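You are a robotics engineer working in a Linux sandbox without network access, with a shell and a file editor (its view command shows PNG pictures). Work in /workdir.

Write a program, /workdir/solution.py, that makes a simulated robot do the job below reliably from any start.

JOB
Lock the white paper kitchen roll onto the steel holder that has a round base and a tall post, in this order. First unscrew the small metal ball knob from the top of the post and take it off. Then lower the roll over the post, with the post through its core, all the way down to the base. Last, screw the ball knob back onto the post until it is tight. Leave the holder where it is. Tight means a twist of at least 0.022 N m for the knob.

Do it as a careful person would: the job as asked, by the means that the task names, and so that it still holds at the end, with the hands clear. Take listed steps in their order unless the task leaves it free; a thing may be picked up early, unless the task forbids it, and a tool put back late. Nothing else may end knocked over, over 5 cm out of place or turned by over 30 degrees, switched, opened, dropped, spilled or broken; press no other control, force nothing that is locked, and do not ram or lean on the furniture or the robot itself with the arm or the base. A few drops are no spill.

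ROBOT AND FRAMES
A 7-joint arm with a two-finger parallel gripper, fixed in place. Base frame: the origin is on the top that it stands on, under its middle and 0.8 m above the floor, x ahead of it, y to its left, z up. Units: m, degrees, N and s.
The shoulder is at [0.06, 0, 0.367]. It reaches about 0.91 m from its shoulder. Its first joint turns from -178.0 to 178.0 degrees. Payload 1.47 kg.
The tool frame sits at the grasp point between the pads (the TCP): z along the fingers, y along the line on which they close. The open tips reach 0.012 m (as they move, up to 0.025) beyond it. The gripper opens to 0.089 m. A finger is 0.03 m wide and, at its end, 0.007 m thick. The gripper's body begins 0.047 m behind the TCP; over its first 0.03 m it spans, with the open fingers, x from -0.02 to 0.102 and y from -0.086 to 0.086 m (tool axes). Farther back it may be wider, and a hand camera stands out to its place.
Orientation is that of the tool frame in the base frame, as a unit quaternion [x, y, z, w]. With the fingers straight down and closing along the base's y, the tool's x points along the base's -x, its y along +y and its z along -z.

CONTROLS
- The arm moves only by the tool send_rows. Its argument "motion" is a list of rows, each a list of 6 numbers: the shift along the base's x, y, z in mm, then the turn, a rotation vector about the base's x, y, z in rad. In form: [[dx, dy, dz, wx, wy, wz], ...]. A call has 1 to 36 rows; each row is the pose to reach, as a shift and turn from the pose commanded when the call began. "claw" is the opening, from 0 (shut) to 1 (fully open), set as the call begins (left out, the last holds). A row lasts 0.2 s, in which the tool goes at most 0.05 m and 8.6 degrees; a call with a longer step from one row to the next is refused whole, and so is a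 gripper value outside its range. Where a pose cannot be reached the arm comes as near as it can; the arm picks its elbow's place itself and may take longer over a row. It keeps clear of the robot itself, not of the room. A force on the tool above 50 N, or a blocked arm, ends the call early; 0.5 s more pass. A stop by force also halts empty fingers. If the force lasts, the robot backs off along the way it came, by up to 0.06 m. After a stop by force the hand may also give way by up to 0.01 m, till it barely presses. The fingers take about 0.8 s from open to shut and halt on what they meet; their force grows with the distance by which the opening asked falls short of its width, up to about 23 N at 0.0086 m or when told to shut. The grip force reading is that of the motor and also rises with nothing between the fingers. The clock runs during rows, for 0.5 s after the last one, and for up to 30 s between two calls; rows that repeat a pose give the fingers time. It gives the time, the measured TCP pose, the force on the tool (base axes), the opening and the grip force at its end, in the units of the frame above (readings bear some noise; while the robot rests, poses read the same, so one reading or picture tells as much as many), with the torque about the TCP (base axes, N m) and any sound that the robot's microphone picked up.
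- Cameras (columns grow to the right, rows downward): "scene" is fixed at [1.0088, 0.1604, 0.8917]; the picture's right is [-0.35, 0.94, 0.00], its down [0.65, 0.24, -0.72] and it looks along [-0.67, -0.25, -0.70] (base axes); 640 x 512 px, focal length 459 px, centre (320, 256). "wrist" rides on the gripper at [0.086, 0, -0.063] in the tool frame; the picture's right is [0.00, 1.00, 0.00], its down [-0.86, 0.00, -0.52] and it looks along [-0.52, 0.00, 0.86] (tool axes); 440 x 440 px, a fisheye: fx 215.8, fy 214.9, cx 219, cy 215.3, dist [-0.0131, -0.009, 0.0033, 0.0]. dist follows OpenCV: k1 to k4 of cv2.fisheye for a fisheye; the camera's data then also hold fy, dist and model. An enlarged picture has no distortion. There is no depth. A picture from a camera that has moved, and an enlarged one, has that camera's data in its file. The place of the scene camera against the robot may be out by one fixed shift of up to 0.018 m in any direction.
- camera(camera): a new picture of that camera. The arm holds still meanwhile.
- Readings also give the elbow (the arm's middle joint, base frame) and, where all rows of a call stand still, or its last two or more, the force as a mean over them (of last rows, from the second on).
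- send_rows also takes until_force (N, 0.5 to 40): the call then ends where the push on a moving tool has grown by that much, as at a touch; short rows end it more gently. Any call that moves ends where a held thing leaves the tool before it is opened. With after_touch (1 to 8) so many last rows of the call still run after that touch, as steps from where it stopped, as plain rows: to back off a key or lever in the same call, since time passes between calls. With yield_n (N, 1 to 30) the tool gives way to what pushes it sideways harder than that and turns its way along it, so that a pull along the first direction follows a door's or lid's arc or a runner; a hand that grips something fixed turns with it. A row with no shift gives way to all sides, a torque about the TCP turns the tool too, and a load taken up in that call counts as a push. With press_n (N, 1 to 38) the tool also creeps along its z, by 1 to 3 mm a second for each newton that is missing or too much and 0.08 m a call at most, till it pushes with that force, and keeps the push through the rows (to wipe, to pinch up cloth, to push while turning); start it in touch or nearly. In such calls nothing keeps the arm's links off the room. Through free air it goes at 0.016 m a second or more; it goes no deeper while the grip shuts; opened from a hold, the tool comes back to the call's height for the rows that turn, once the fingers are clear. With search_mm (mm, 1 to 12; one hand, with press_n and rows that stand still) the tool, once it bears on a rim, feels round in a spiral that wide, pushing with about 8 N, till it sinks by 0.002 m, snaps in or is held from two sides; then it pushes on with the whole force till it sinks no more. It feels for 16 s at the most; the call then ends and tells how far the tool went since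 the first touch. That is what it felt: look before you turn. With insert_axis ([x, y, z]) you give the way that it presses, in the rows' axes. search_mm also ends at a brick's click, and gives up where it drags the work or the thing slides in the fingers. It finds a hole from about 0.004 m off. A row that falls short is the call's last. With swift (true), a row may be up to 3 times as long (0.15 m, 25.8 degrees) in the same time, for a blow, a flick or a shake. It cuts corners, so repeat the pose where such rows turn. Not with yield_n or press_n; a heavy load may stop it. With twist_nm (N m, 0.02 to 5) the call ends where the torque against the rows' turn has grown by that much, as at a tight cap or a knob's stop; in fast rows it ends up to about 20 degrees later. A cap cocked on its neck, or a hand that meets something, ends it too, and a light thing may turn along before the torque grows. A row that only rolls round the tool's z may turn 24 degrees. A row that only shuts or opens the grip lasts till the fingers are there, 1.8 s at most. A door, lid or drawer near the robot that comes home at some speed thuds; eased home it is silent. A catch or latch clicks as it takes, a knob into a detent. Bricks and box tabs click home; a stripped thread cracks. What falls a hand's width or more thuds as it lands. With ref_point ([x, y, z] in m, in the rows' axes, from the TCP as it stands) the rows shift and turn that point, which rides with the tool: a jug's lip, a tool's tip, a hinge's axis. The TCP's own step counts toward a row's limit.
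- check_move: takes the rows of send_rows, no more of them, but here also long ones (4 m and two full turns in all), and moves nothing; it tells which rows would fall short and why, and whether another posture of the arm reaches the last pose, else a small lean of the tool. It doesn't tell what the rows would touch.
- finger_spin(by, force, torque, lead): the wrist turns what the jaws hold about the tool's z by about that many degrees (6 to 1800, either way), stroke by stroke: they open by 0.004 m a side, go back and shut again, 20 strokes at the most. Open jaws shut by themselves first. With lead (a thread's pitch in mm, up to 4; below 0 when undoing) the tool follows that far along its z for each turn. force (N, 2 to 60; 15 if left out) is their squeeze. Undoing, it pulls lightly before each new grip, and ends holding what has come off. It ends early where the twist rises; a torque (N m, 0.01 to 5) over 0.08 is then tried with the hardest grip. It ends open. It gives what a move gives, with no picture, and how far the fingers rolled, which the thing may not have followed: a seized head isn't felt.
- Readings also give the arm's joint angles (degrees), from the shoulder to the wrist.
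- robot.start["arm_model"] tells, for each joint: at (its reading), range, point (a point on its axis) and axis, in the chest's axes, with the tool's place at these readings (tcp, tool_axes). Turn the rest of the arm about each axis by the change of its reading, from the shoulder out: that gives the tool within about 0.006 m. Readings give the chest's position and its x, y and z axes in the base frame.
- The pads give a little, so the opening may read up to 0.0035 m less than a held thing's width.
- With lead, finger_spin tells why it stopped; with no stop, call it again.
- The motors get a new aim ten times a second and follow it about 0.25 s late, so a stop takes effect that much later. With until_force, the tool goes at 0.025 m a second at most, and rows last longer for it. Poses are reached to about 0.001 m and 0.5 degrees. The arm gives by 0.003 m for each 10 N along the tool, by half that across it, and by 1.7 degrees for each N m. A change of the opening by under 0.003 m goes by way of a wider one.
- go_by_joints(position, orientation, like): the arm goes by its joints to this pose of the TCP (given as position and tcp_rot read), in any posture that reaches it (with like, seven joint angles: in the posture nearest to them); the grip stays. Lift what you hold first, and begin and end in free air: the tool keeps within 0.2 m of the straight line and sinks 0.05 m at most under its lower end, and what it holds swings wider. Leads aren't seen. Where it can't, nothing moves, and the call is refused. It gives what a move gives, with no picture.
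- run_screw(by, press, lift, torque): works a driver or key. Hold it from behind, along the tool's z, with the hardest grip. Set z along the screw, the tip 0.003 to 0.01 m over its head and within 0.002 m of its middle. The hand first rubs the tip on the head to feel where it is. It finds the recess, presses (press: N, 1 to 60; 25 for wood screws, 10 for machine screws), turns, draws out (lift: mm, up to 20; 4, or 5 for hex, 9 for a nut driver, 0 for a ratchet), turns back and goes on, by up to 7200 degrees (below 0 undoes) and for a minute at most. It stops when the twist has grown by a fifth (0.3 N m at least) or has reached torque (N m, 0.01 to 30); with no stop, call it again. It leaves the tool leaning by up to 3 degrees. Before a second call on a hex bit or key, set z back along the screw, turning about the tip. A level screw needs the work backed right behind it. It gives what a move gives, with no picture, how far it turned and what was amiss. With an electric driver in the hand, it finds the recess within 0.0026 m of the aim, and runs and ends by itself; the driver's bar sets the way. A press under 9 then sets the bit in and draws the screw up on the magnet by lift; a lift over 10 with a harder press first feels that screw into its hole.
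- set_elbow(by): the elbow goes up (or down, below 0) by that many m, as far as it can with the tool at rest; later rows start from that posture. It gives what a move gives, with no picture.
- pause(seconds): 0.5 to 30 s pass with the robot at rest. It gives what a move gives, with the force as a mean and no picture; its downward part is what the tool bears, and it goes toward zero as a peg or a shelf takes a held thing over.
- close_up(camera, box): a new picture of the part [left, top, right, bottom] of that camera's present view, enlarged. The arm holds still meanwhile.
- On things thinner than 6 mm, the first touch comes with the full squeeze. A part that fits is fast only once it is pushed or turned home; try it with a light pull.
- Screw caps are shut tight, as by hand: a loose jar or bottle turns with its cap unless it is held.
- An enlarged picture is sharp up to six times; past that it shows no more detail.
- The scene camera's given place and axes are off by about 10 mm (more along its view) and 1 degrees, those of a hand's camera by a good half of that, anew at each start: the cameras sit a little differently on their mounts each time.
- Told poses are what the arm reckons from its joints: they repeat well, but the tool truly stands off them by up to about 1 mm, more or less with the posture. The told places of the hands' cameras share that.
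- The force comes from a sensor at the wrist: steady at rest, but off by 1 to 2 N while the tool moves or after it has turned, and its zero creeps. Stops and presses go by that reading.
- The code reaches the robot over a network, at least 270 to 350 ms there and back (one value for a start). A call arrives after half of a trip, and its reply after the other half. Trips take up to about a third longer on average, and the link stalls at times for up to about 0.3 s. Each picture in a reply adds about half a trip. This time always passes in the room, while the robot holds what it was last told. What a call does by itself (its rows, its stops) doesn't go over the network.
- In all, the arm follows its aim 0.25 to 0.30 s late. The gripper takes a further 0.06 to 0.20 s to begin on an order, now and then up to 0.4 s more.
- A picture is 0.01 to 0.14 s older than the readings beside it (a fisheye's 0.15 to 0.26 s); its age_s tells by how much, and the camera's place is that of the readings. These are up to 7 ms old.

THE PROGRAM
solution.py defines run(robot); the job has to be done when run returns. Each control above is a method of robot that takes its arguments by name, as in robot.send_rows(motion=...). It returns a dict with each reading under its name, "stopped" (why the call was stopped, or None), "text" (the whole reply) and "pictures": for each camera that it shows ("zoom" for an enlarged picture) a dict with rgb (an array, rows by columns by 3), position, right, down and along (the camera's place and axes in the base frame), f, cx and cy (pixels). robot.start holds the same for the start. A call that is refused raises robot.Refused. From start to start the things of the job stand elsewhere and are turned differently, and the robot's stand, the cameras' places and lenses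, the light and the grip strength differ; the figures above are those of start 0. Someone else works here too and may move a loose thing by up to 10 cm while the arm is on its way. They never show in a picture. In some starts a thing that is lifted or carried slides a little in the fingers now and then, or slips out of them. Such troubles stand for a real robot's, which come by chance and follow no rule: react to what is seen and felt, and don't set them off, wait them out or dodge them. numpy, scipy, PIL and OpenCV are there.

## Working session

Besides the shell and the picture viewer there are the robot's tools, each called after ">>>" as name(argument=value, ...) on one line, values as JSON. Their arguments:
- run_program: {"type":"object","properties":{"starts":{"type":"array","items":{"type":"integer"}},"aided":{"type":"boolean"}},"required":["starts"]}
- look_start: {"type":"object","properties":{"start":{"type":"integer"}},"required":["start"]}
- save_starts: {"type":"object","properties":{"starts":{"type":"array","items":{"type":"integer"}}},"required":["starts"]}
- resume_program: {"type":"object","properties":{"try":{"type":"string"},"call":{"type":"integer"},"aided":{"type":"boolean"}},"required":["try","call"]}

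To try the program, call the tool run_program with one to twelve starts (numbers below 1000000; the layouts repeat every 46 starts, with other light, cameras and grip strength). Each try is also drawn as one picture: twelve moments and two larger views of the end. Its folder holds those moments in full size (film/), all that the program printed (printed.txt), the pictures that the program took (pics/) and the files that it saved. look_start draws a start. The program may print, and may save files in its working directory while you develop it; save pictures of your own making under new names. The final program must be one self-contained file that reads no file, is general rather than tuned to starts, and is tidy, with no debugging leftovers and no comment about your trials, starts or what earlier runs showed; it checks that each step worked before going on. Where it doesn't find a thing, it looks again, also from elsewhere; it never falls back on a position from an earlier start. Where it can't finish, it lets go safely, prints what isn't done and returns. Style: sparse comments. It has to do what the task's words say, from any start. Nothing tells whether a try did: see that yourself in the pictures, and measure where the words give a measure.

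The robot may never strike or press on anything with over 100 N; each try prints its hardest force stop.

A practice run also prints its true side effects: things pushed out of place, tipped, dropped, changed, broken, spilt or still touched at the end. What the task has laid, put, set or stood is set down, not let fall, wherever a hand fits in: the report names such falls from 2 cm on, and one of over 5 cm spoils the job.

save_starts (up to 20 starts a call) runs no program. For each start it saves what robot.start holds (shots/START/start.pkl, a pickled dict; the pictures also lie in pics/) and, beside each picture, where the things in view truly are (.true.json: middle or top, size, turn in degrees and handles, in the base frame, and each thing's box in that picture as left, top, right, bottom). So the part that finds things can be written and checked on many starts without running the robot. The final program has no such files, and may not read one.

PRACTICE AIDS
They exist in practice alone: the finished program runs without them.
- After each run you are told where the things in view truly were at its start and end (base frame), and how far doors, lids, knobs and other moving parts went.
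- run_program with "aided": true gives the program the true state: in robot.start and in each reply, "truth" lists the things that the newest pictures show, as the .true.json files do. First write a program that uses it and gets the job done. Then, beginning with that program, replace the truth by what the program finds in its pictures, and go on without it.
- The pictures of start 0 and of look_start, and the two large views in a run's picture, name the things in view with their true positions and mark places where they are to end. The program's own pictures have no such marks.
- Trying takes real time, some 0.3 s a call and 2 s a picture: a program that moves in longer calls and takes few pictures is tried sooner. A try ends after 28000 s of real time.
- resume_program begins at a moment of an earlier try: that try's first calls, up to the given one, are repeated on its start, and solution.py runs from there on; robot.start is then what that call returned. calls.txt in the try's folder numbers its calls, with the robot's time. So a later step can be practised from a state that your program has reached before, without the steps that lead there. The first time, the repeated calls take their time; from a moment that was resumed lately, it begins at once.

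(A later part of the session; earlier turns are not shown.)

```bash
cd /workdir && cat parts/job.py
```

```text
def knob_rest(axis):
    """The height of the knob's middle over what it rests on."""
    return KNOB.middle if axis[2] else KNOB.r.max()


def knob_tcp(middle, rest, R):
    """The place of a hand round the knob, with the fingertips just clear of what it rests on."""
    along = R.apply(UP)
    cos, sin = -along[2], np.hypot(*along[:2])
    return middle - along * (0.002 + (KNOB_GRIP - 0.002) * cos + 0.015 * sin - rest) / cos


def tipping(axis, R):
    """The pitch of the hand at which a knob gripped like this would be upright."""
    x, _, z = R.inv().apply(axis)
    return np.degrees(np.arctan2(x + 1e-9, -z))


class Job:
    def __init__(self, robot):
        self.robot = robot
        self.arm = Arm(robot)
        self.eyes = Eyes(self.arm)
        self.views = []
        self.post = self.roll = None
        self.knob = None  # its place while it is off the post
        self.tipped = None  # the hand's pitch that would have the held knob upright, if that is known
        self.fallen = False
        self.landmarks = [HOLDER]  # what shows where the post is
        self.turns = 0.0

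    # Finding things

    def roll_twist(self, p):
        return 0 if apart(p, self.arm.hub) < 0.27 else -90

    def hints(self, shape, last):
        """Places worth a look, as (place, span, twist): where it last was, what the scene camera shows, all round."""
        arm = self.arm
        if last is not None:
            yield from ((last, 0.16, self.roll_twist(last)), (last, 0.45, -90), (last, 0.45, 90))
        hub = at(arm.hub, 0)
        found = search(self.eyes.scene(), shape, hub, 0.92, 0.004, blur=1.2, keep=3, gap=0.1,
                       where=lambda p: abs(arm.polar(p)[0]) < 125 and apart(p, hub) > 0.12)
        note("scene", [(round(s, 2), f) for s, f in found])  #dev
        yield from ((foot, 0.16, self.roll_twist(foot)) for score, foot in found if score > 0.33)
        for bearing in sorted(range(-140, 101, 40), key=lambda b: abs(b - arm.polar(arm.p)[0])):
            for radius in (0.33, 0.68):
                yield arm.place(bearing, radius, 0), 0.3, -90

    def find(self, shape, last=None):
        """Go above the holder or the roll: its place and its axis."""
        name, least = ("roll", 0.55) if shape is ROLL else ("holder", 0.42)
        for hint, span, twist in self.hints(shape, last):
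            for _ in range(3):
                with suppress(NoRoom):
                    self.arm.travel(hint, twist)
                self.views.append(self.eyes.look())
                score, foot = self.eyes.pick_out(self.eyes.view, shape, at(hint, 0), span, depth=0.015)
                place, axis = at(foot, 0), UP
                if shape is ROLL and score < least:
                    score, place, axis = max((score, place, axis), self.eyes.fallen_roll(hint, span), key=first)
                if score < 0.8 * least:
                    break
                if score > least and apart(place, hint) < 0.08:
                    return place, axis
                if apart(place, hint) < 0.03:
                    twist = 0 if twist else -90
                hint, span = at(place, 0), 0.08
        raise Trouble(f"the {name} was not found")

    def calibrate(self):
        """See the post from three sides: that gives its place and how the hand's camera really sits."""
        arm, eyes = self.arm, self.eyes
        p = arm.above(self.post, HOVER)
        arm.arc(p, arm.hand(p, -90))
        sightings = []
        for turn in (0, 90, 90):
            if turn:
                arm.roll(turn)
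            self.views.append(eyes.look())
            score, foot = eyes.pick_out(eyes.view, HOLDER, self.post, 0.03, depth=0.015)
            if score < 0.33:
                return False
            foot, axis, _ = fit([eyes.view], HOLDER, foot, tilt=1)
            for shape, z, depth, doubt in ((KNOB, SEAT, 0.012, 0.0012), (BASE, 0.0, 0.02, 0.005)):
                score, seen, view = eyes.measure(shape, foot + z * axis, 0.006, depth)
                if score > 0.4:
                    sightings.append((view, seen, z + shape.middle, doubt))
        if len(sightings) < 5:
            return False
        mount, post, worst = solve_mount(sightings, self.post)
        note("mount", mount, "post", post, "worst", worst, "err", truth_gap("stand", post))  #dev
        if worst > 4:
            return False
        eyes.mount, self.post = mount, post
        for view in self.views:
            view.aim(mount)
        return True

    def survey(self):
        arm = self.arm
        arm.jaws(JAWS)
        for _ in range(4):
            self.post = self.find(HOLDER, self.post)[0]
            if self.calibrate():
                break
        else:
            raise Trouble("the holder could not be measured")
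        self.roll = self.find(ROLL)[0]
        bearing, radius = arm.polar(self.post)
        for more in (0.15, 0.3, -0.15):
            if self.parking(size=0.06):
                break
            arm.travel(arm.place(bearing, radius + more, 0), 90)
            self.views.append(self.eyes.look())
            arm.roll(-180)
            self.views.append(self.eyes.look())

    def over_post(self, twist):
        """Hover over the post, following it if it has been moved. Gives the height of the knob if that is on it."""
        arm, eyes = self.arm, self.eyes
        for attempt, landmark in enumerate([None, None] + 2 * self.landmarks):
            if landmark:
                self.post = at(self.find(landmark, self.post)[0], 0)
            p = at(self.post, HOVER)
            if apart(arm.p, p) > 0.05:
                arm.travel(p, twist)
            arm.arc(p, arm.hand(p, twist + 60 * (attempt % 2)), jaws=None if arm.holding else JAWS)
            eyes.look()
            span = 0.016 if attempt else 0.008
            knob = stud = (0.0,)
            if not arm.holding:
                knob = eyes.measure(KNOB, at(self.post, SEAT + 0.004), span, 0.01)
            if knob[0] < 0.6:
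                stud = eyes.measure(STUD, self.post, span, 0.003)
            if knob[0] > max(stud[0], 0.45):
                height = knob[1][2] - KNOB.middle
                height = SEAT if height < SEAT + 0.003 else height
                seen = at(slide(knob[2], knob[1], height + KNOB.middle), 0)
                note("on post", height, seen - self.post, truth_gap("stand", seen))  #dev
                if apart(seen, self.post) > 0.0012:
                    self.post = seen
                return height
            if stud[0] > 0.4:
                note("stud off", at(slide(stud[2], stud[1], STUD.middle), 0) - self.post, truth_gap("stand", slide(stud[2], stud[1], STUD.middle)))  #dev
                self.post = at(slide(stud[2], stud[1], STUD.middle), 0)
                return None
        raise Trouble("the top of the post was not seen")

    # Going down among the things

    def pillars(self, girth=0.006):
        post = [(self.post, girth, STUD_TOP)]
        return post if self.fallen else post + [(self.roll, ROLL_RADIUS, ROLL_HEIGHT + BASE_TOP)]

    def bare_spots(self, size, shun):
        """(cost, place) with so much bare table round it, and away from the (place, distance) in shun."""
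        points, room = bare_table(self.views)
        radius = apart(points, self.arm.hub)
        margin = np.min([room - size, radius - 0.24, 0.68 - radius] + [apart(points, p) - d for p, d in shun], 0)
        cost = 0.8 * apart(points, self.post) - 20 * np.minimum(margin, 0.07)
        spots = []
        while len(spots) < 16 and (margin > 0).any():
            best = np.argmin(np.where(margin > 0, cost, np.inf))
            spots.append((cost[best], points[best]))
            margin[apart(points, points[best]) < 0.04] = -1
        return spots

    def approach(self, plans):
        """Go to the first point of the cheapest (cost, R, way) that the hand fits along; gives R and the way."""
        arm, eyes = self.arm, self.eyes

        def room(R, way):
            return arm.gap(way, R, self.pillars()[:1 if way[-1][2] > ROLL_HEIGHT else 2])

        plans = [(cost, R, [arm.above(way[0], TRAVEL if self.fallen else HOVER)] + way)
                 for cost, R, way in plans if all(arm.reaches(p, R) for p in way)]
        for _ in range(10):
            gaps = [room(R, way) for _, R, way in plans]
            if max(gaps, default=0) <= 0:
                break
            costs = [plan[0] + np.interp(gap, (0, 1e-4, 0.012, 0.03), (1e3, 1.7, 0.3, 0)) for plan, gap in zip(plans, gaps)]
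            note("approach", len(plans), min(costs), gaps[np.argmin(costs)])  #dev
            _, R, way = plans.pop(np.argmin(costs))
            note("   ", arm.split(way[0], R), way[-1])  #dev
            arm.travel(way[0], np.clip(arm.split(way[0], R)[0], -170, 170))
            if not self.fallen:
                score, foot = eyes.pick_out(eyes.look(), ROLL, self.roll, 0.13)
                self.roll = at(foot, 0) if score > 0.5 else self.roll
            if room(R, way) > 0 and arm.can_go([(p, R) for p in way]):
                arm.line(way[0], R, spin=3.0)
                arm.trail = [(way[0], R), (way[1], R)]
                if not arm.feel(way[1], R, force=5):
                    return R, way[1:]
        raise NoRoom("there is no room for the hand")

    # The knob

    def close_on_knob(self, p, R):
        arm = self.arm
        arm.line(p - R.apply([0, 0, 0.04]), R, step=0.015, hold=4, jaws=0.05)
        if not arm.feel(p, R, step=0.004, force=4):
            arm.settle(p, R)
        elif np.linalg.norm(p - arm.p) < 0.007:
            arm.line(arm.p + 0.001 * UP)
        else:
            return False
        return arm.grip("knob", 0.021, 0.037)

    def unscrew(self, height):
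        arm = self.arm
        if not self.close_on_knob(at(self.post, height + KNOB_GRIP), arm.hand(self.post, 0)):
            return False
        arm.holding = None
        for force in (15, 15, 15, 15, 15, 25, 40):
            reply = self.robot.finger_spin(by=-1800, lead=-THREAD_MM, force=force)
            if self.landmarks == [HOLDER]:
                self.turns += abs(reply["fingers rolled"])
            if "come off" in arm.read(reply):
                break
        else:
            raise Trouble("the knob does not come off")
        note("turns", self.turns)  #dev
        self.knob = self.post = at(arm.p, 0)
        if self.landmarks == [HOLDER]:
            self.landmarks = [BARE_HOLDER, HOLDER]
        if not arm.grip("knob", 0.026, 0.037):
            return False
        if arm.feel(arm.p + 0.012 * UP, step=0.002):
            arm.release(0.05)
            return False
        return True

    def resting(self, middle, axis, doubt):
        """The knob's middle, put right if it is about as high as the table, the base or the roll would have it."""
        level = BASE_TOP if apart(middle, self.post) < 0.071 else 0.0
        z = knob_rest(axis) + level + ROLL_HEIGHT * (middle[2] > 0.2)
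        return slide(self.eyes.view, middle, z) if abs(middle[2] - z) < doubt else middle

    def knob_hints(self):
        """Where the knob was last, then ever wider round it, then all that again from another side."""
        last = at(self.knob, 0)
        hints = [last, *(last + 0.19 * compass(6))]
        if apart(last, self.roll) < 0.12:
            hints.insert(1, at(self.roll, ROLL_HEIGHT))
        if apart(last, self.post) < 0.3:
            hints += list(self.post + 0.1 * compass(3))
        for side in (0, 180):
            for hint in hints + list(last + 0.4 * compass(12)):
                bearing, radius = self.arm.polar(hint)
                if -160 < bearing < 115 and 0.1 + 0.002 * max(bearing - 40, 0) < radius < 0.92:
                    yield hint, np.clip(wrap(self.arm.facing(hint, hint - self.post) + side), -120, 120)

    def credible(self, score, middle):
        """The farther from where the knob was last, the better a sighting has to be."""
        return score > np.interp(apart(middle, self.knob), (0.12, 0.3), (0.38, 0.54))

    def knob_sightings(self):
        """Look round for the knob; gives (middle, axis) of what looks like it."""
        arm, eyes = self.arm, self.eyes
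        for hint, twist in self.knob_hints():
            with suppress(NoRoom):
                arm.travel(hint, twist)
            stud = unit(at(self.post, STUD_TOP) - eyes.look().eye)
            balls = [p for p in eyes.shiny_balls(hint, 0.045 if hint[2] else 0.15)
                     if np.linalg.norm(unit(p - eyes.view.eye) - stud) > 0.03]
            seen = sorted((eyes.knob_pose(p, 0.007) for p in balls[:4]), key=first, reverse=True)
            yield from [(self.resting(middle, axis, 0.1 - 0.4 * hint[2]), axis)
                        for score, middle, axis in seen if self.credible(score, middle)]

    def knob_grips(self, middle, axis, blocked):
        """Plans to grip a loose knob; those cost least that soonest have it square in the fingers."""
        arm = self.arm
        twists = list(range(-150, 151, 30)) + ([] if axis[2] else [arm.facing(middle, s * axis) for s in (1, -1)])
        plans = []
        for twist in np.clip(twists, -170, 170):
            for pitch in (0, -12, PITCHES[0], 20, 35):
                R = arm.hand(middle, twist, pitch)
                tipped = tipping(axis, R)
                cost = (1.2 * (abs(tipped) > 3) + abs(tipped - np.clip(tipped, *PITCHES)) / 60
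                        + 3 * abs(R.inv().apply(axis)[1]) + abs(pitch) / 200 + abs(twist) / 1000
                        + 3 * sum(R.inv().apply(jaw_line)[1] ** 6 for jaw_line in blocked))
                p = knob_tcp(middle, knob_rest(axis), R)
                plans.append((cost, R, [p - R.apply([0, 0, 0.06]), p]))
        return plans

    def grip_sighting(self, middle, axis):
        """Check a sighting from nearby and grip it."""
        blocked = []
        for looks in range(7):
            R, _ = self.approach(self.knob_grips(middle, axis, blocked))
            self.eyes.look()
            score, seen, seen_axis = self.eyes.knob_pose(middle, 0.012)
            if not self.credible(score, seen):
                break
            sure = seen_axis @ axis > 0.95
            seen = self.resting(seen, seen_axis, 0.005 * sure)
            note("knob err", seen - TRUTH["knob"]["centre"] if TRUTH else "", sure)  #dev
            confirmed = np.linalg.norm(seen - middle) < 0.012 and (looks or sure and score > 0.5)
            middle, axis = seen, seen_axis
            if confirmed:
                if self.close_on_knob(knob_tcp(middle, knob_rest(axis) if sure else KNOB.middle, R), R):
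                    self.knob, self.tipped = at(middle, 0), tipping(axis, R) if sure else None
                    return True
                blocked.append(R.apply([0, 1, 0]))
        return False

    def take_knob(self):
        """Grip the knob, on the post or off it."""
        if self.knob is None or apart(self.knob, self.post) < 0.06:
            height = self.over_post(0)
            if height is not None:
                self.tipped = 0.0
< truncated lines 317-443 >
            arm.settle(at(self.post, SEAT + KNOB_GRIP + 0.0008), arm.hand(self.post, -60))
            if not arm.grip("knob", 0.026, 0.037):
                break
            stop = None
            while arm.twist < 60 and arm.roll(70 - arm.twist, spin=3.6, twist_nm=0.07):
                note("twist stop", arm.twist)  #dev
                if stop is not None and arm.twist - stop < 15:
                    arm.release(0.05)
                    return True
                stop = arm.twist
        arm.release(0.05)
        return False

    def screw_on(self):
        arm = self.arm
        if not self.seat_knob():
            self.park()
            return False
        arm.line(at(arm.p, HOVER), step=0.01)
        height = self.over_post(0)
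        if height is None or not self.close_on_knob(at(self.post, height + KNOB_GRIP), arm.hand(self.post, 0)):
            return False
        tight = self.tighten()
        arm.line(at(arm.p, HOVER), step=0.01)
        return tight and self.over_post(0) == SEAT

    # The roll

    def wall_grip(self, foot):
        """The pose that pinches the roll's wall, one finger in the core; the hand leans if it is far."""
        arm = self.arm
        for twist in (self.roll_twist(foot), -90, 0, 90, -45, 45, -135, 135):
            upright = arm.hand(foot, twist)
            for lean in range(46):
                sine = np.sin(np.radians(lean))
                p = foot + ROLL_HEIGHT * UP - upright.apply(WALL_GRIP + [0, 0.002 + 0.01 * sine, -0.02 * sine])
                R = arm.leaning(foot, lean) * upright
                way = [p - R.apply([0, 0, 0.05]), p]
                if all(arm.reaches(q, R) for q in way):
                    if arm.gap(way, R, self.pillars()[:1]) > 0.002:
                        return p, R
                    break
        raise Trouble("the roll is out of reach")

    def pick_roll(self):
        arm, eyes = self.arm, self.eyes
        p, R = self.wall_grip(self.roll)
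        arm.arc(p - R.apply([0, 0, 0.05]), R, jaws=0.066)
        score, foot = eyes.pick_out(eyes.look(), ROLL, self.roll, 0.02)
        if score < 0.5:
            return False
        level = BASE_TOP if apart(foot, self.post) < 0.08 else 0.0
        foot = at(fit([eyes.view], ROLL, at(foot, level), shift=(0.01, 0.01, 0.001))[0], level)
        self.roll = at(foot, 0)
        note("roll err", truth_gap("roll", foot), foot)  #dev
        p, R = self.wall_grip(foot)
        back = R.apply([0, 0, -0.05])
        arm.settle(p + back, R)
        gripped = not arm.feel(p, R, force=4) and arm.grip("roll", 0.022, 0.04)
        arm.line(arm.p + (0.4 if gripped else 1) * back, step=0.005)
        return gripped

    def roll_pose(self, foot, twist, held):
        """The pose that has the held roll's foot there, as upright as the arm's reach allows."""
        offset, axis = held
        R = self.arm.hand(foot, twist)
        upright = lean_to(UP, R.apply(axis)) * R
        for lean in np.arange(0, 50, 0.5):
            R = self.arm.leaning(foot, lean) * upright
            if self.arm.reaches(foot - R.apply(offset), R):
                break
        return foot - R.apply(offset), R

    def carry_roll(self, goal, held):
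        """Bring the roll's foot to goal, high enough to clear the post before it gets near."""
        arm = self.arm
        start = arm.p + arm.R.apply(held[0])
        start[2] = max(start[2], 0.08)
        twist = arm.split(start, arm.R)[0]
        arm.arc(*self.roll_pose(start, twist, held), step=0.015, spin=2.5)
        a = np.r_[arm.polar(start), twist]
        d = np.r_[arm.polar(goal), self.roll_twist(self.post)] - a
        way = np.hypot(np.radians(d[0]) * max(a[1], a[1] + d[1]), d[1])
        climb = goal[2] - start[2]
        ramp = np.clip(way - 0.11, 0, 0.25)
        steep = np.hypot(ramp, climb) + 1e-6
        length = steep + way - ramp
        poses = []
        for t in eased(max(length / 0.022, length / (way + 1e-3) * max(abs(d[0]), abs(d[0] - d[2])) / 6)):
            up = min(t * length / steep, 1)
            c = a + d * (up * ramp + max(t * length - steep, 0)) / (way + 1e-9)
            poses.append(self.roll_pose(arm.place(c[0], c[1], start[2] + up * climb), c[2], held))
        arm.send(poses)

    def held_roll(self, held):
        """The roll's foot and axis in the tool's axes. The grip presses it oval, and it may hang askew."""
        arm = self.arm
        view = self.eyes.view.squeezed(arm.p + arm.R.apply([0, -0.007, 0]), [1.02, 0.85, 1])
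        fits = []
        for askew in (0, -7, 7, -14, 14, -21, 21):
            R = arm.R * Rot.from_euler("y", askew, degrees=True)
            fits += [fit([view], HELD_ROLL, arm.p + R.apply(HANGING[0] + [0, 0, slid]), R.apply(HANGING[1]),
                         shift=[0.005] * 3, tilt=2, reach=14) for slid in (-0.006, 0, 0.006, 0.012)]
        foot, axis, share = max(fits, key=lambda one: one[2])
        note("held roll", share, arm.R.inv().apply(foot - arm.p), arm.R.inv().apply(axis), "mid", arm.R.inv().apply(foot + 0.1125 * axis - arm.p), "true", truth_tool("roll", arm, 0))  #dev
        return (arm.R.inv().apply(foot - arm.p), arm.R.inv().apply(axis)) if share > 0.35 else held

    def follow_holder(self, held):
        """Check the post's place by its base; if the roll hides that, draw it aside and look again."""
        arm, eyes = self.arm, self.eyes
        for aside in (None, [-0.12, 0, 0], [-0.12, 0.1, 0], [-0.12, -0.1, 0]):
            if aside:
                self.carry_roll(at(self.post + arm.R.apply(aside), STUD_TOP + 0.02), held)
                eyes.look()
                score, foot = eyes.pick_out(eyes.close_up(self.post, 0.2), BASE, self.post, 0.12)
            else:
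                score, foot = eyes.pick_out(eyes.view, BASE, self.post, 0.01)
            if score > (0.45 if aside else 0.3):
                _, middle, view = eyes.measure(BASE, at(foot, 0), 0.006, 0.0)
                seen = at(slide(view, middle, BASE.middle), 0)
                note("base off", seen - self.post)  #dev
                if apart(seen, self.post) > 0.004:
                    self.post = seen
                return
        raise Trouble("the holder is no longer to be seen")

    def lower_roll(self):
        arm = self.arm
        held = HANGING
        clear = STUD_TOP + 0.02

        def pose(z):
            return self.roll_pose(at(aim, z), self.roll_twist(self.post), held)

        def down(top, bottom, step):
            return [pose(z) for z in np.linspace(top, bottom, int((top - bottom) / step) + 2)[1:]]

        self.carry_roll(at(self.post, clear), held)
        for nudge in ((0, 0), (0, 0), (1, 0), (-1, 0), (0, 1), (0, -1)):
            self.eyes.look()
            held = self.held_roll(held)
            self.follow_holder(held)
            aim = self.post + arm.R.apply(np.r_[nudge, 0]) * [0.005, 0.005, 0]
            arm.arc(*pose(STUD_TOP + 0.008), step=0.015, spin=3)
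            if not arm.send(down(STUD_TOP + 0.008, SEAT - 0.015, 0.002), until_force=3):
                break
            note("blocked at entry")  #dev
            arm.line(*pose(clear), step=0.01)
        else:
            raise Trouble("the roll's core did not go over the post")
        self.landmarks = [ROLL, BARE_HOLDER]
        arm.send(down(SEAT - 0.015, 0.10, 0.005), until_force=4)

        # Make way for the post beside the finger in the core, then go on till the roll or the hand meets the holder.
        aside = arm.R.apply([0, -1, 0]) * [1, 1, 0]
        aim = self.post + 0.0045 * aside
        arm.feel(*pose(0.085), force=4)
        arm.feel(*pose(0.04), force=4)
        arm.feel(*pose(BASE_TOP - 0.004), step=0.0012)
        left = (arm.p + arm.R.apply(held[0]))[2] - BASE_TOP
        note("left to fall", left)  #dev
        if left > 0.04:
            raise Trouble("the roll sticks on the post")
        arm.line(arm.p + 0.001 * UP)
        arm.holding = None
        arm.line(arm.p + 0.003 * aside, step=0.001, hold=4, jaws=arm.opening + 0.008)
        arm.line(at(arm.p, HOVER), step=0.008)
        self.roll = self.post

    def roll_is_on(self):
        """Whether the roll stands on the base with the post in its core."""
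        eyes = self.eyes
        self.over_post(self.roll_twist(self.post))
        score, foot = eyes.pick_out(eyes.view, ROLL, at(self.post, BASE_TOP), 0.02)
        foot = fit([eyes.view], ROLL, foot)[0]
        note("roll on?", score, foot - self.post)  #dev
        return score > 0.45 and apart(foot, self.post) < 0.017 and abs(foot[2] - BASE_TOP) < 0.008

    def end_grip(self, middle, out, yaw, corner):
        """The hand's orientation and way to pinch the wall at the fallen roll's end that faces out.

        Where the hand cannot lie flat enough for a finger to enter the core, only that finger's corner goes in.
        """
        arm = self.arm
        pitch, depth, height = (45, 0.015, 0.001) if corner else (70, 0.03, 0.01)
        end = middle + ROLL.middle * out
        R = arm.hand(end, wrap(arm.facing(end, -out) + yaw), min(pitch - np.degrees(np.arcsin(out[2])), 74))
        depth += 0.02 * max(R.inv().apply(-out)[1], 0)
        p = end - depth * out + height * UP - R.apply([0.015, 0.036, 0.021])
        return R, [p + (depth + 0.015) * unit(out - R.apply(UP)), p]

    def pick_fallen_roll(self, middle, axis, tried):
        """Pinch the wall at one end and raise that end; tells whether the roll then hangs from the fingers."""
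        arm, eyes = self.arm, self.eyes
        choices = [(out, yaw, corner) for out in (axis, -axis) for yaw in (0, -10, 10, -20, 20) for corner in (0, 1)]
        plans = []
        for out, yaw, corner in choices:
            R, way = self.end_grip(middle, out, yaw, corner)
            failures = sum((R * old.inv()).magnitude() < 0.3 for old in tried)
            plans.append((abs(yaw) / 12 + 2.5 * corner + 2 * failures + abs(arm.split(middle, R)[0]) / 200, R, way))
        R, _ = self.approach(plans)
        tried.append(R)
        out, yaw, corner = next(choice for choice, plan in zip(choices, plans) if plan[1] is R)
        arm.jaws(0.066)
        view = eyes.look()
        foot = snap(view, ROLL, middle - ROLL.middle * out, out, 0.015, 0.01)[1]
        score, middle, out = refine(view, ROLL, foot, out, shift=[0.006] * 3, tilt=4, reach=6)
        note("fallen near", score, middle, out, "yaw", yaw, "corner", corner, true_pose("roll"))  #dev
        if score < 0.5:
            return False
        R, way = self.end_grip(middle, out, yaw, corner)
        arm.settle(way[0], R)
        arm.feel(way[1], R, step=0.003, force=4)
        if np.linalg.norm(way[1] - arm.p) > 0.006 or not arm.grip("roll", 0.02, 0.056):
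            arm.line(way[0], R, step=0.006)
            return False
        if corner:
            self.stand_roll(middle, out)
            return False
        self.roll = at(middle + 0.5 * ROLL.middle * out, 0)
        self.raise_end(*self.roll_pose(at(self.roll, 0.08), np.clip(arm.split(arm.p, R)[0], -170, 170), HANGING))
        return True

    def raise_end(self, p, R):
        """Bring the hand to a pose, turning it as the fallen roll that it holds rears up."""
        arm = self.arm
        arm.trail, self.fallen = [], False
        turn = (R * arm.R.inv()).as_rotvec()
        arm.send([(arm.p + (p - arm.p) * [t * t, t * t, t],
                   Rot.from_rotvec(turn * max(1 - np.arccos(min(t, 1)) / np.linalg.norm(turn), 0.2 * t)) * arm.R)
                  for t in np.sin(np.array(eased(30)) * np.pi / 2)])

    def stand_roll(self, middle, out):
        """Rear the roll up on its other end, without lifting it, and leave it standing."""
        arm = self.arm
        R = lean_to(UP, out) * arm.R
        grip = lean_to(UP, out).apply(arm.p - middle + ROLL.middle * out)

        def cost(foot):
            way = [foot + grip, foot + grip - R.apply([0, 0, 0.05])]
            return (not all(arm.reaches(p, R) for p in way)) + (arm.gap(way, R, self.pillars()) < 0.01) + (apart(foot, self.post) < 0.13)

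        self.roll = min((at(middle + along * out, 0) for along in (0.05, 0.09, 0, 0.13, -0.05, -0.1)), key=cost)
        note("stand at", self.roll, cost(self.roll))  #dev
        self.raise_end(self.roll + grip + 0.005 * UP, R)
        note("raised", true_pose("roll"))  #dev
        arm.feel(arm.p - 0.012 * UP, step=0.001)
        arm.release(0.066)
        arm.line(arm.p + 0.05 * unit(UP - R.apply(UP)), step=0.005)

    def put_roll_on(self):
        tried = []
        for _ in range(24):
            try:
                place, axis = self.find(ROLL, self.roll)
                self.roll, self.fallen = at(place, 0), axis[2] < 0.7
                if self.fallen:
                    held = self.pick_fallen_roll(place, axis, tried)
                else:
                    held = apart(place, self.post) > 0.025 and self.pick_roll()
                if held:
                    self.lower_roll()
                if not self.fallen and apart(self.roll, self.post) < 0.025 and self.roll_is_on():
                    self.landmarks = [ROLL]
                    return
            except Lost as lost:
                print(f"Looking for the roll: {lost}.")
                note("LOST", lost.place)  #dev
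                self.roll = lost.place
            except NoRoom:
                if self.arm.holding:
                    raise
            self.arm.rise()
        raise Trouble("the roll did not get onto the post")

    def let_go(self):
        """Set down what is still held, and take the hand away."""
        arm = self.arm
        if arm.holding == "knob":
            try:
                self.park()
            except NoRoom:
                self.seat_knob()
        elif arm.holding:
            foot = arm.p + arm.R.apply(HANGING[0])
            arm.line(*self.roll_pose(at(foot, STUD_TOP + 0.02), arm.split(foot, arm.R)[0], HANGING), step=0.01)
            self.carry_roll(at(self.roll, STUD_TOP + 0.02), HANGING)
            arm.feel(*self.roll_pose(at(self.roll, -0.003), self.roll_twist(self.post), HANGING))
            arm.release(0.045)
        arm.rise()


def run(robot):
    note_start(robot)  #dev
    job = Job(robot)
    steps = [(job.survey, "finding the holder and the roll"),
             (lambda: job.with_knob(job.put_aside), "taking the knob off"),
             (job.put_roll_on, "lowering the roll over the post"),
             (lambda: job.with_knob(job.screw_on), "screwing the knob back on tight")]
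    steps = dev_resume(job, steps)  #dev
    for done, (step, _) in enumerate(steps):
        try:
            dev_step(job, _)  #dev
            step()
        except (Trouble, robot.Refused) as why:
            note_trace()  #dev
            print(f"Not done: {'; '.join(name for _, name in steps[done:])} ({why}).")
            break
    else:
        print("Done: the roll is on the holder and the knob is tight.")
    try:
        job.let_go()
    except (Trouble, robot.Refused) as why:
        print(f"The hand could not be taken clear ({why}).")
```

```bash
cd /workdir && cat parts/motion.py; cat parts/dev.py
```

```text
class Trouble(Exception):
    pass


class NoRoom(Trouble):
    pass


class Lost(Trouble):
    def __init__(self, thing, place):
        super().__init__(f"the {thing} slipped out of the fingers")
        self.place = at(place, 0)


def lean_to(direction, start=-UP):
    """The smallest turn that takes start to direction."""
    hinge = np.cross(start, direction)
    return Rot.from_rotvec(unit(hinge) * np.arctan2(np.linalg.norm(hinge), start @ direction))


def eased(rows):
    """Shares of a way that takes about so many rows, starting and ending gently."""
    n = int(np.ceil(rows)) + 2
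    pace = np.minimum(np.minimum(np.arange(1, n + 1), np.arange(n, 0, -1)), 3)
    return list(np.cumsum(pace) / pace.sum()) + [1.0]


class Arm:
    """Moves in absolute poses. At a twist of 0 the hand's camera is on the side away from the robot."""

    def __init__(self, robot):
        self.robot = robot
        self.hub = np.array(robot.start["chest position"]) + robot.start["arm_model"]["point"][1]
        self.holding = None
        self.trail = []
        self.read(robot.start)

    def read(self, reply):
        self.joints = reply["joint angles"]
        self.p = np.array(reply["position"], float)
        self.R = Rot.from_quat(reply["tcp_rot"])
        self.opening = reply["opening"]
        stopped = reply["stopped"] or ""
        note_reply(reply)  #dev
        if self.holding and (self.opening < 0.012 or "left the tool" in stopped):
            thing, self.holding = self.holding, None
            raise Lost(thing, self.p)
        return stopped

    def polar(self, p):
        return np.degrees(np.arctan2(p[1] - self.hub[1], p[0] - self.hub[0])), apart(p, self.hub)

    def place(self, bearing, radius, z):
        a = np.radians(bearing)
        return at(self.hub + radius * np.array([np.cos(a), np.sin(a), 0]), z)

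    def outward(self, p):
        return unit((p - self.hub) * [1, 1, 0])

    def leaning(self, p, lean):
        """The turn that swings the fingers outward by lean degrees."""
        return Rot.from_rotvec(np.cross(self.outward(p), UP) * np.radians(lean))

    def hand(self, p, twist, pitch=0):
        """The hand's orientation at p; a pitch above 0 raises the camera's side."""
        upright = Rot.from_euler("z", self.polar(p)[0] + 180 - twist, degrees=True) * Rot.from_quat([0, 1, 0, 0])
        return upright * Rot.from_euler("y", pitch, degrees=True)

    def facing(self, p, direction):
        """The twist that has the camera on that side of the hand."""
        return wrap(self.polar(p)[0] - np.degrees(np.arctan2(direction[1], direction[0])))

    def split(self, p, R):
        """An orientation as twist and lean."""
        lean = lean_to(R.apply(UP))
        return self.facing(p, (lean.inv() * R).apply([1, 0, 0])), lean.as_rotvec()

    @property
    def twist(self):
        return self.joints[6] + wrap(self.split(self.p, self.R)[0] - self.joints[6])

    def wrist(self, p, R):
        along, out = R.apply(UP), self.outward(p)
        return p - 0.247 * along - 0.076 * unit(out - (out @ along) * along)

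    def reaches(self, p, R):
        back = p - R.apply([0, 0, 0.247])
        return np.linalg.norm(self.wrist(p, R) - self.hub) < 0.637 and (back[2] > 0.2 or np.hypot(*back[:2]) > 0.25)

    def above(self, p, z):
        """The place at height z nearest to p that the upright hand reaches."""
        bearing, radius = self.polar(p)
        farthest = 0.076 + np.sqrt(max(0.635 ** 2 - (z + 0.247 - self.hub[2]) ** 2, 0.04))
        return self.place(bearing, np.clip(radius, 0.15, farthest), z)

    def gap(self, way, R, pillars):
        """The least room that hand and forearm leave to upright (place, radius, top) things along a way."""
        wrist = self.wrist(way[-1], R)
        forearm = wrist + np.outer([0, 0.08, 0.16, 0.24], unit(self.hub + 0.3 * UP - wrist)) - way[-1]
        balls = np.vstack([R.apply(HAND[:, :3]), 0.5 * (forearm[0] - 0.16 * R.apply(UP)), forearm])
        radii = np.r_[HAND[:, 3], 0.055, 0.065, 0.05, 0.05, 0.05]
        balls = balls + np.linspace(way[:-1], way[1:], 10).reshape(-1, 1, 3)
        return min(np.min(np.hypot(np.maximum(apart(balls, place) - radius, 0), np.maximum(balls[..., 2] - top, 0))
                          - radii) for place, radius, top in pillars)

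    def rows(self, poses):
        return [np.r_[(p - self.p) * 1000, (R * self.R.inv()).as_rotvec()].tolist() for p, R in poses]

    def can_go(self, poses):
        text = self.robot.check_move(motion=self.rows(poses))["text"]
        note("check", text[:150])  #dev
        return "fall short" not in text

    def send(self, poses, jaws=None, **options):
        """Run through poses; gives the reason if a move that feels its way was stopped."""
        feeling = bool(options)
        if jaws is not None:
            options["claw"] = float(np.clip(jaws / JAWS, 0, 1))
        poses = dev_drop(self, poses)  #dev
        elbow_moves = [-0.015, -0.03, 0.05]
        while poses:
            n = 1
            while n < min(36, len(poses)) and (poses[n][1] * self.R.inv()).magnitude() < 2.9:
                n += 1
            stopped = self.read(self.robot.send_rows(motion=self.rows(poses[:n]), **options))
            if "robot's body" in stopped:
                if not elbow_moves:
                    raise NoRoom("the arm is in its own way")
                self.read(self.robot.set_elbow(by=elbow_moves.pop(0)))
            if "robot's body" in stopped or "left the tool" in stopped:
                n = int(np.argmin(np.linalg.norm(np.array(self.rows(poses[:n])) * np.repeat([1, 300], 3), axis=1)))
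            elif stopped and feeling or "press_n" in options:
                return stopped
            elif stopped:
                raise Trouble(f"the arm was {stopped}")
            elif np.linalg.norm(poses[n - 1][0] - self.p) > 0.015:
                raise NoRoom("the arm did not get where it was sent")
            poses = poses[n:]
        return ""

    def line(self, p, R=None, step=0.02, spin=6.0, hold=1, **options):
        turn = np.zeros(3) if R is None else (R * self.R.inv()).as_rotvec()
        n = int(np.ceil(max(np.linalg.norm(p - self.p) / step, np.degrees(np.linalg.norm(turn)) / spin, 1)))
        parts = [(i + 1) / n for i in range(n)] + [1.0] * hold
        return self.send([(self.p + t * (p - self.p), Rot.from_rotvec(t * turn) * self.R) for t in parts], **options)

    def arc(self, p, R, step=0.03, spin=6.0, **options):
        """Round the robot's front to a pose, easing in and out and never winding the wrist up."""
        a = np.r_[self.polar(self.p), self.p[2], self.twist, self.split(self.p, self.R)[1]]
        twist, lean = self.split(p, R)
        d = np.r_[self.polar(p), p[2], twist, lean] - a
        length = np.hypot(np.radians(d[0]) * max(a[1], a[1] + d[1]), np.hypot(d[1], d[2]))
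        angle = abs(d[0] - d[3]) + np.degrees(np.linalg.norm(d[4:]))
        poses = []
        for t in eased(max(length / step, angle / spin, abs(d[0]) / spin)):
            c = a + t * d
            q = self.place(*c[:3])
            poses.append((q, Rot.from_rotvec(c[4:]) * self.hand(q, c[3])))
        return self.send(poses, **options)

    def roll(self, by, pivot=None, spin=18.0, **options):
        """Turn the hand clockwise, seen from above, about the upright through pivot."""
        pivot = self.p if pivot is None else pivot
        n = int(np.ceil(abs(by) / spin)) or 1
        turns = [Rot.from_euler("z", -by * min(i / n, 1), degrees=True) for i in range(1, n + 2)]
        return self.send([(pivot + turn.apply(self.p - pivot), turn * self.R) for turn in turns], **options)

    def by_joints(self, p, twist):
        """To an upright pose with the elbow up, if there is a way."""
        try:
            stopped = self.read(self.robot.go_by_joints(
                position=p.tolist(), orientation=self.hand(p, twist).as_quat().tolist(),
                like=[float(self.polar(p)[0]), 0, 0, 100, 0, 100, float(twist)]))
        except self.robot.Refused:
            note("by_joints refused", p, twist)  #dev
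            return False
        if stopped:
            raise Trouble(f"the arm was {stopped}")
        return True

    def rise(self):
        """Back up the way that the hand came down, and upright to a height that clears everything."""
        while self.trail:
            p, R = self.trail.pop()
            if p[2] > self.p[2]:
                with suppress(NoRoom):
                    self.line(p, R)
        z = HOVER if self.holding == "knob" else TRAVEL
        if self.p[2] < z - 0.005 or self.R.apply(UP)[2] > -0.98:
            p = self.above(self.p, max(z, self.p[2]))
            self.arc(p, self.hand(p, np.clip(self.twist, -170, 170)))
        return z

    def travel(self, p, twist):
        """Over everything on the table to the place above p."""
        goal = self.above(p, self.rise())
        if not self.holding:
            if self.opening < 0.04:
                self.jaws(JAWS)
            if self.by_joints(goal, twist):
                return
            bearing = self.polar(self.p)[0]
            if abs(bearing) > 110:
                # Behind the mast: draw the hand in and pass inside it.
                for radius in (0.3, 0.15):
                    any(self.by_joints(self.place(bearing + more, radius, 0.5), 0) for more in (0, 30, -30))
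                self.by_joints(self.place(np.clip(bearing, -80, 80), 0.15, 0.5), 0)
                if self.by_joints(goal, twist):
                    return
        self.arc(goal, self.hand(goal, twist))

    def settle(self, p, R):
        for _ in range(2):
            if np.linalg.norm(p - self.p) > 0.0005 or (R * self.R.inv()).magnitude() > 0.006:
                self.line(p, R, step=0.006, spin=3.0)

    def feel(self, p, R=None, step=0.005, force=3.0):
        """Toward a pose till something is touched; tells whether it was."""
        return bool(self.line(p, R, step=step, spin=2.0, until_force=force))

    def jaws(self, width):
        self.send([(self.p, self.R)] * 6, jaws=width)

    def grip(self, thing, least, most):
        """Shut the fingers; they open again unless they meet something of that width."""
        width = self.opening
        self.jaws(0)
        if least < self.opening < most:
            self.holding = thing
        else:
            self.jaws(max(width, 0.045))
        return bool(self.holding)

    def release(self, width):
        self.holding = None
        self.jaws(width)


class Eyes:
    def __init__(self, arm):
        self.arm, self.robot = arm, arm.robot
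        self.mount = np.zeros(6)
        self.view = None

    def scene(self):
        return View(self.robot.camera(camera="scene")["pictures"]["scene"])

    def look(self):
        reply = self.robot.camera(camera="wrist")
        note_truth(reply)  #dev
        self.view = View(reply["pictures"]["wrist"], self.arm.R, self.mount)
        return self.view

    def close_up(self, point, radius):
        """An enlarged picture of what lies within radius of a point in the last view."""
        size = len(self.view.rgb)
        half = int(np.clip(self.view.pic["f"] * radius / np.linalg.norm(point - self.view.eye), 36, 0.3 * size))
        u, v = np.clip(self.view.project(point), half, size - half).astype(int).tolist()
        reply = self.robot.close_up(camera="wrist", box=[u - half, v - half, u + half, v + half])
        return View(reply["pictures"]["zoom"], self.arm.R, self.mount)

    def pick_out(self, view, shape, centre, span, depth=0.006):
        """The likeliest place of an upright thing within span of centre: (score, foot)."""
        step = max(2 * np.linalg.norm(centre + shape.z[-1] * UP - view.eye) / view.pic["f"], span / 150)
        found = search(view, shape, centre, span, step, blur=1.2, gap=0.015)
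        best = max((snap(view, shape, foot, UP, 2 * step, depth) for _, foot in found),
                   key=first, default=(0.0, centre))
        note("pick_out", name_of(shape), [round(f[0], 2) for f in found], round(best[0], 2), best[1])  #dev
        return best

    def measure(self, shape, foot, span, depth):
        """An upright thing's middle from a close-up: (score, middle, that view)."""
        size = np.hypot(shape.r.max(), 0.5 * (shape.z[-1] - shape.z[0]))
        view = self.close_up(foot + shape.middle * UP, 1.25 * size + span)
        score, foot = snap(view, shape, foot, UP, span, depth)
        foot, _, share = fit([view], shape, foot, shift=[max(depth, 0.003)] * 3, reach=3)
        note("measure", name_of(shape), round(score, 2), round(share, 2), foot)  #dev
        return score, foot + shape.middle * UP, view

    def fallen_roll(self, centre, span):
        """The likeliest place of a roll on its side in the last view: (score, middle, axis)."""
        view = self.view
        tone = cv2.GaussianBlur(view.rgb.min(2).astype(np.float32), (0, 0), 1)
        white = (tone * view.valid / np.percentile(tone, 97)).astype(np.float32)
        step = 2 * np.linalg.norm(centre - view.eye) / view.pic["f"]
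        found = []
        for axis in compass(48)[:24]:
            half = FALLEN_ROLL.middle * axis
            found += [(score, foot, axis) for score, foot in search(
                view, FALLEN_ROLL, at(centre, ROLL_RADIUS) - half, span, step, axis, blur=1.5, keep=1,
                where=lambda p: view.sample(white, view.project(p + half + 0.02 * compass(8))).min() > 0.55)]
        best = max((refine(view, FALLEN_ROLL, foot, axis, shift=(0.01, 0.01, 0.004), tilt=4, reach=5)
                    for _, foot, axis in sorted(found, key=first)[-6:]), key=first, default=(0.0, centre, UP))
        note("fallen roll", *best, true_pose("roll"))  #dev
        return best

    def shiny_balls(self, centre, span):
        """The middles of steely, knob-sized things round centre, the likeliest first."""
        view = self.close_up(centre, span + 0.01)
        step = 2 * np.linalg.norm(centre - view.eye) / view.pic["f"]
        found = search(view, KNOB, centre, span, step, blur=1.2, keep=14, gap=0.02)
        note("shiny", [round(score, 2) for score, _ in found])  #dev
        middles = [foot + KNOB.middle * UP for score, foot in found if score > 0.3]
        return [middle for middle in middles if steely(view, middle) == 1]

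    def knob_pose(self, guess, span):
        """How a loose knob lies, from a close-up: (score, middle, axis from its hole to its top)."""
        view = self.close_up(guess, 0.025 + span)
        reach = max(0.002 * view.pic["f"] / np.linalg.norm(guess - view.eye), 3)
        fits = []
        for axis in [UP, -UP, *compass(16)]:
            foot = guess - KNOB.middle * axis
            for foot in (foot, snap(view, LOOSE_KNOB, foot, axis, span, 0.03)[1]):
                score, middle, found = refine(view, LOOSE_KNOB, foot, axis, shift=[0.006] * 3,
                                              tilt=2 if axis[2] else 8, reach=reach)
                fits.append((0.65 * score + 0.35 * ringed(view, KNOB, middle - KNOB.middle * found, found), middle, found))
        score, middle, axis = max(fits, key=first)
        score *= steely(view, middle)
        note("knob pose", round(score, 2), middle, axis, true_pose("knob"))  #dev
        return score, middle, unit(axis * (UP if abs(axis[2]) > 0.7 else 1 - UP))


import traceback
np.set_printoptions(precision=4, suppress=True, linewidth=200)
LOG = []; TRUTH = {}
def note_start(robot):
    LOG.append(open("log.txt", "w", buffering=1)); note_truth(robot.start)
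def note(*a):
    if LOG: print(*[round(float(x), 4) if isinstance(x, (float, np.floating)) else x for x in a], file=LOG[0])
def note_truth(reply):
    for t in reply.get("truth") or []: TRUTH[t["name"].split()[-1]] = t
def note_reply(r):
    note_truth(r)
    note("  .", r["t"], r["position"], "J", [round(j) for j in r["joint angles"]], "F", r.get("mean force", r["contact_force"]), "T", r["ft_torque"][2], "op", r["opening"], (r["stopped"] or "")[:60], r.get("fingers rolled", ""), [str(r[k])[:90] for k in r if "sound" in k or "reach" in k] or "",
         [(k, t["centre"], t["tilt"], t["yaw"]) for k, t in TRUTH.items() if k in ("roll", "knob", "stand") and r["stopped"]] or "")
def truth_gap(name, p):
    return (np.array(p) - TRUTH[name]["centre"])[:2] if name in TRUTH else None
def truth_tool(name, arm, dz):
    return (arm.R.inv().apply(np.array(TRUTH[name]["centre"]) + [0, 0, dz] - arm.p), TRUTH[name]["tilt"]) if name in TRUTH else None
def note_trace():
    note(traceback.format_exc())
def name_of(shape):
    return next((k for k, v in globals().items() if v is shape), "?")
def true_pose(name):
    t = TRUTH.get(name); return t and (t["centre"], t["tilt"], t["yaw"])
STATE = {"step": "", "drop": None}
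DROPS = {}
RESUME = None
def dev_step(job, name):
    note("STEP", name); STATE["step"] = name.split()[0]
    if name.startswith("finding"):
        STATE["drop"] = DROPS.get(round(job.robot.start["position"][0], 4))
def dev_resume(job, steps):
    return RESUME(job, steps) if RESUME else steps
def dev_drop(arm, poses):
    """test of the recoveries: let go once, at a share of the first level carry of a step"""
    plan = STATE["drop"]
    if plan and arm.holding and plan[0] == STATE["step"] and apart(poses[-1][0], arm.p) > 0.08:
        STATE["drop"] = None
        arm.send(poses[:max(1, int(plan[1] * len(poses)))])
        note("TEST DROP")
        arm.robot.send_rows(motion=[[0] * 6] * 4, claw=min((arm.opening + 0.02) / JAWS, 1)); arm.jaws(0)
    return poses
```

```bash
cd /workdir && sed -n 312,446p parts/job.py
```

```text
        """Grip the knob, on the post or off it."""
        if self.knob is None or apart(self.knob, self.post) < 0.06:
            height = self.over_post(0)
            if height is not None:
                self.tipped = 0.0
                return self.unscrew(height)
            self.knob = self.post if self.knob is None else self.knob
        for middle, axis in self.knob_sightings():
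            with suppress(NoRoom):
                if self.grip_sighting(middle, axis):
                    return True
        raise Trouble("the knob was not found or could not be gripped")

    def with_knob(self, use):
        """Get the knob square into the fingers, however it lies, and use it."""
        for _ in range(40):
            try:
                if self.take_knob():
                    if self.tipped is None or abs(self.tipped) > 3:
                        self.turn_knob_up()
                    elif use():
                        return
            except Lost as lost:
                print(f"Looking for the knob: {lost}.")
                note("LOST", lost.place)  #dev
                self.knob = lost.place
            except NoRoom:
                if self.arm.holding:
                    raise
            self.arm.rise()
        raise Trouble("the knob could not be handled")

    def parking(self, pitch=0, size=0.04):
        """Plans to stand the knob on bare table, where the hand still fits once the roll is on."""
        plans = []
        for cost, spot in self.bare_spots(size, [(self.post, 0.13), (self.roll, 0.13)]):
            for twist in (0, -45, 45, -90, 90) if pitch < 25 else (-90, 90, -60, 60):
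                R = self.arm.hand(spot, twist, pitch)
                p = knob_tcp(at(spot, KNOB.middle), KNOB.middle, R)
                way = [p + 0.018 * UP, p - 0.008 * UP]
                gap = self.arm.gap(way, R, self.pillars(girth=0.06))
                if gap > 0.005:
                    plans.append((cost - 20 * min(gap, 0.04) + abs(twist) / 1000, R, way))
        return plans

    def stand_knob(self, p, R):
        """Go down toward p, and let go of the knob if it touches the table."""
        arm = self.arm
        if not arm.feel(p, R, step=0.001) or arm.p[2] > p[2] + 0.02:
            return False
        arm.line(arm.p + 0.0007 * UP)
        arm.release(0.05)
        self.knob = at(arm.p + R.apply([0, 0, 0.014]), 0)
        return True

    def park(self, pitch=0):
        plans = self.parking(pitch)
        while True:
            R, way = self.approach(plans)
            if self.stand_knob(way[1], R):
                return
            plans = [plan for plan in plans if apart(plan[2][1], way[1]) > 0.03]

    def turn_knob_up(self):
        """Set a tipped knob down nearer to upright: where it lay, if that is open table, or else on a bare spot."""
        arm = self.arm
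        pitch = np.clip(self.tipped or 0, *PITCHES)
        R = arm.hand(self.knob, arm.twist, pitch)
        p = knob_tcp(at(self.knob, KNOB.middle), KNOB.middle, R)
        poses = [(q, R) for q in (arm.above(p, HOVER), p + 0.07 * UP, p + 0.018 * UP)]
        if (self.tipped is not None and arm.p[2] < 0.034 and arm.reaches(p, R)
                and arm.gap([poses[0][0], p], R, self.pillars(girth=0.075)) > 0.01 and arm.can_go(poses[::-1])):
            note("turn in place", pitch)  #dev
            arm.line(*arm.trail[-1])
            arm.trail = poses[:2]
            if not any(arm.feel(*pose, force=5) for pose in poses[1:]) and self.stand_knob(p - 0.008 * UP, R):
                return
        self.park(pitch)

    def put_aside(self):
        """Stand the knob on the table, unless it already stands there out of the way."""
        arm = self.arm
        if arm.p[2] < 0.06 and min(apart(arm.p, self.post), apart(arm.p, self.roll)) > 0.16:
            arm.release(0.05)
        else:
            self.park()
        arm.rise()
        return True

    def held_knob(self):
        """The knob's foot in the tool's axes."""
        arm = self.arm
        score, middle, _ = self.eyes.measure(KNOB, arm.p + arm.R.apply([0, 0, KNOB_GRIP + 0.003]), 0.008, 0.008)
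        held = arm.R.inv().apply(middle - KNOB.middle * UP - arm.p)
        note("held knob", held, "true", truth_tool("knob", arm, -0.0125))  #dev
        return held * [1, 0, 1] if score > 0.35 else np.array([0, 0, KNOB_GRIP])

    def seat_knob(self):
        """Set the knob on the stud and give it its first turn; it has to sink onto the stud for that."""
        arm = self.arm
        for twist in (-45, -90, 0):
            self.over_post(twist)
            held = self.held_knob()
            R = arm.hand(self.post, arm.twist)
            aim = self.post - R.apply(held)
            arm.settle(aim + (STUD_TOP + 0.006) * UP, R)
            if arm.feel(aim + (SEAT + 0.002) * UP, R, step=0.0008, force=2.5):
                note("touched at", arm.p[2] - held[2])  #dev
                if arm.p[2] - held[2] > STUD_TOP - 0.0025:
                    arm.send([(arm.p, arm.R)] * 3, press_n=5, search_mm=4)
                    note("touched after search at", arm.p[2] - held[2])  #dev
                if arm.p[2] - held[2] < STUD_TOP - 0.0025:
                    arm.roll(120, arm.p + arm.R.apply(held), spin=8)
                    arm.release(0.05)
                    self.knob = None
                    return True
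            arm.line(at(arm.p, HOVER), step=0.01)
        return False

    def tighten(self):
        """Spin the knob most of the way down, then turn slowly so that the holder is not dragged round."""
        arm = self.arm
        arm.holding = None
        left = min(self.turns, 2400) - 550
        while left > 30:
            reply = self.robot.finger_spin(by=min(left, 1800), lead=THREAD_MM, torque=0.05)
            left -= max(abs(reply["fingers rolled"]), 100)
            if arm.read(reply):
                break
        for _ in range(16):
            arm.release(0.042)
            arm.roll(-60 - arm.twist)
            arm.settle(at(self.post, SEAT + KNOB_GRIP + 0.0008), arm.hand(self.post, -60))
            if not arm.grip("knob", 0.026, 0.037):
                break
```

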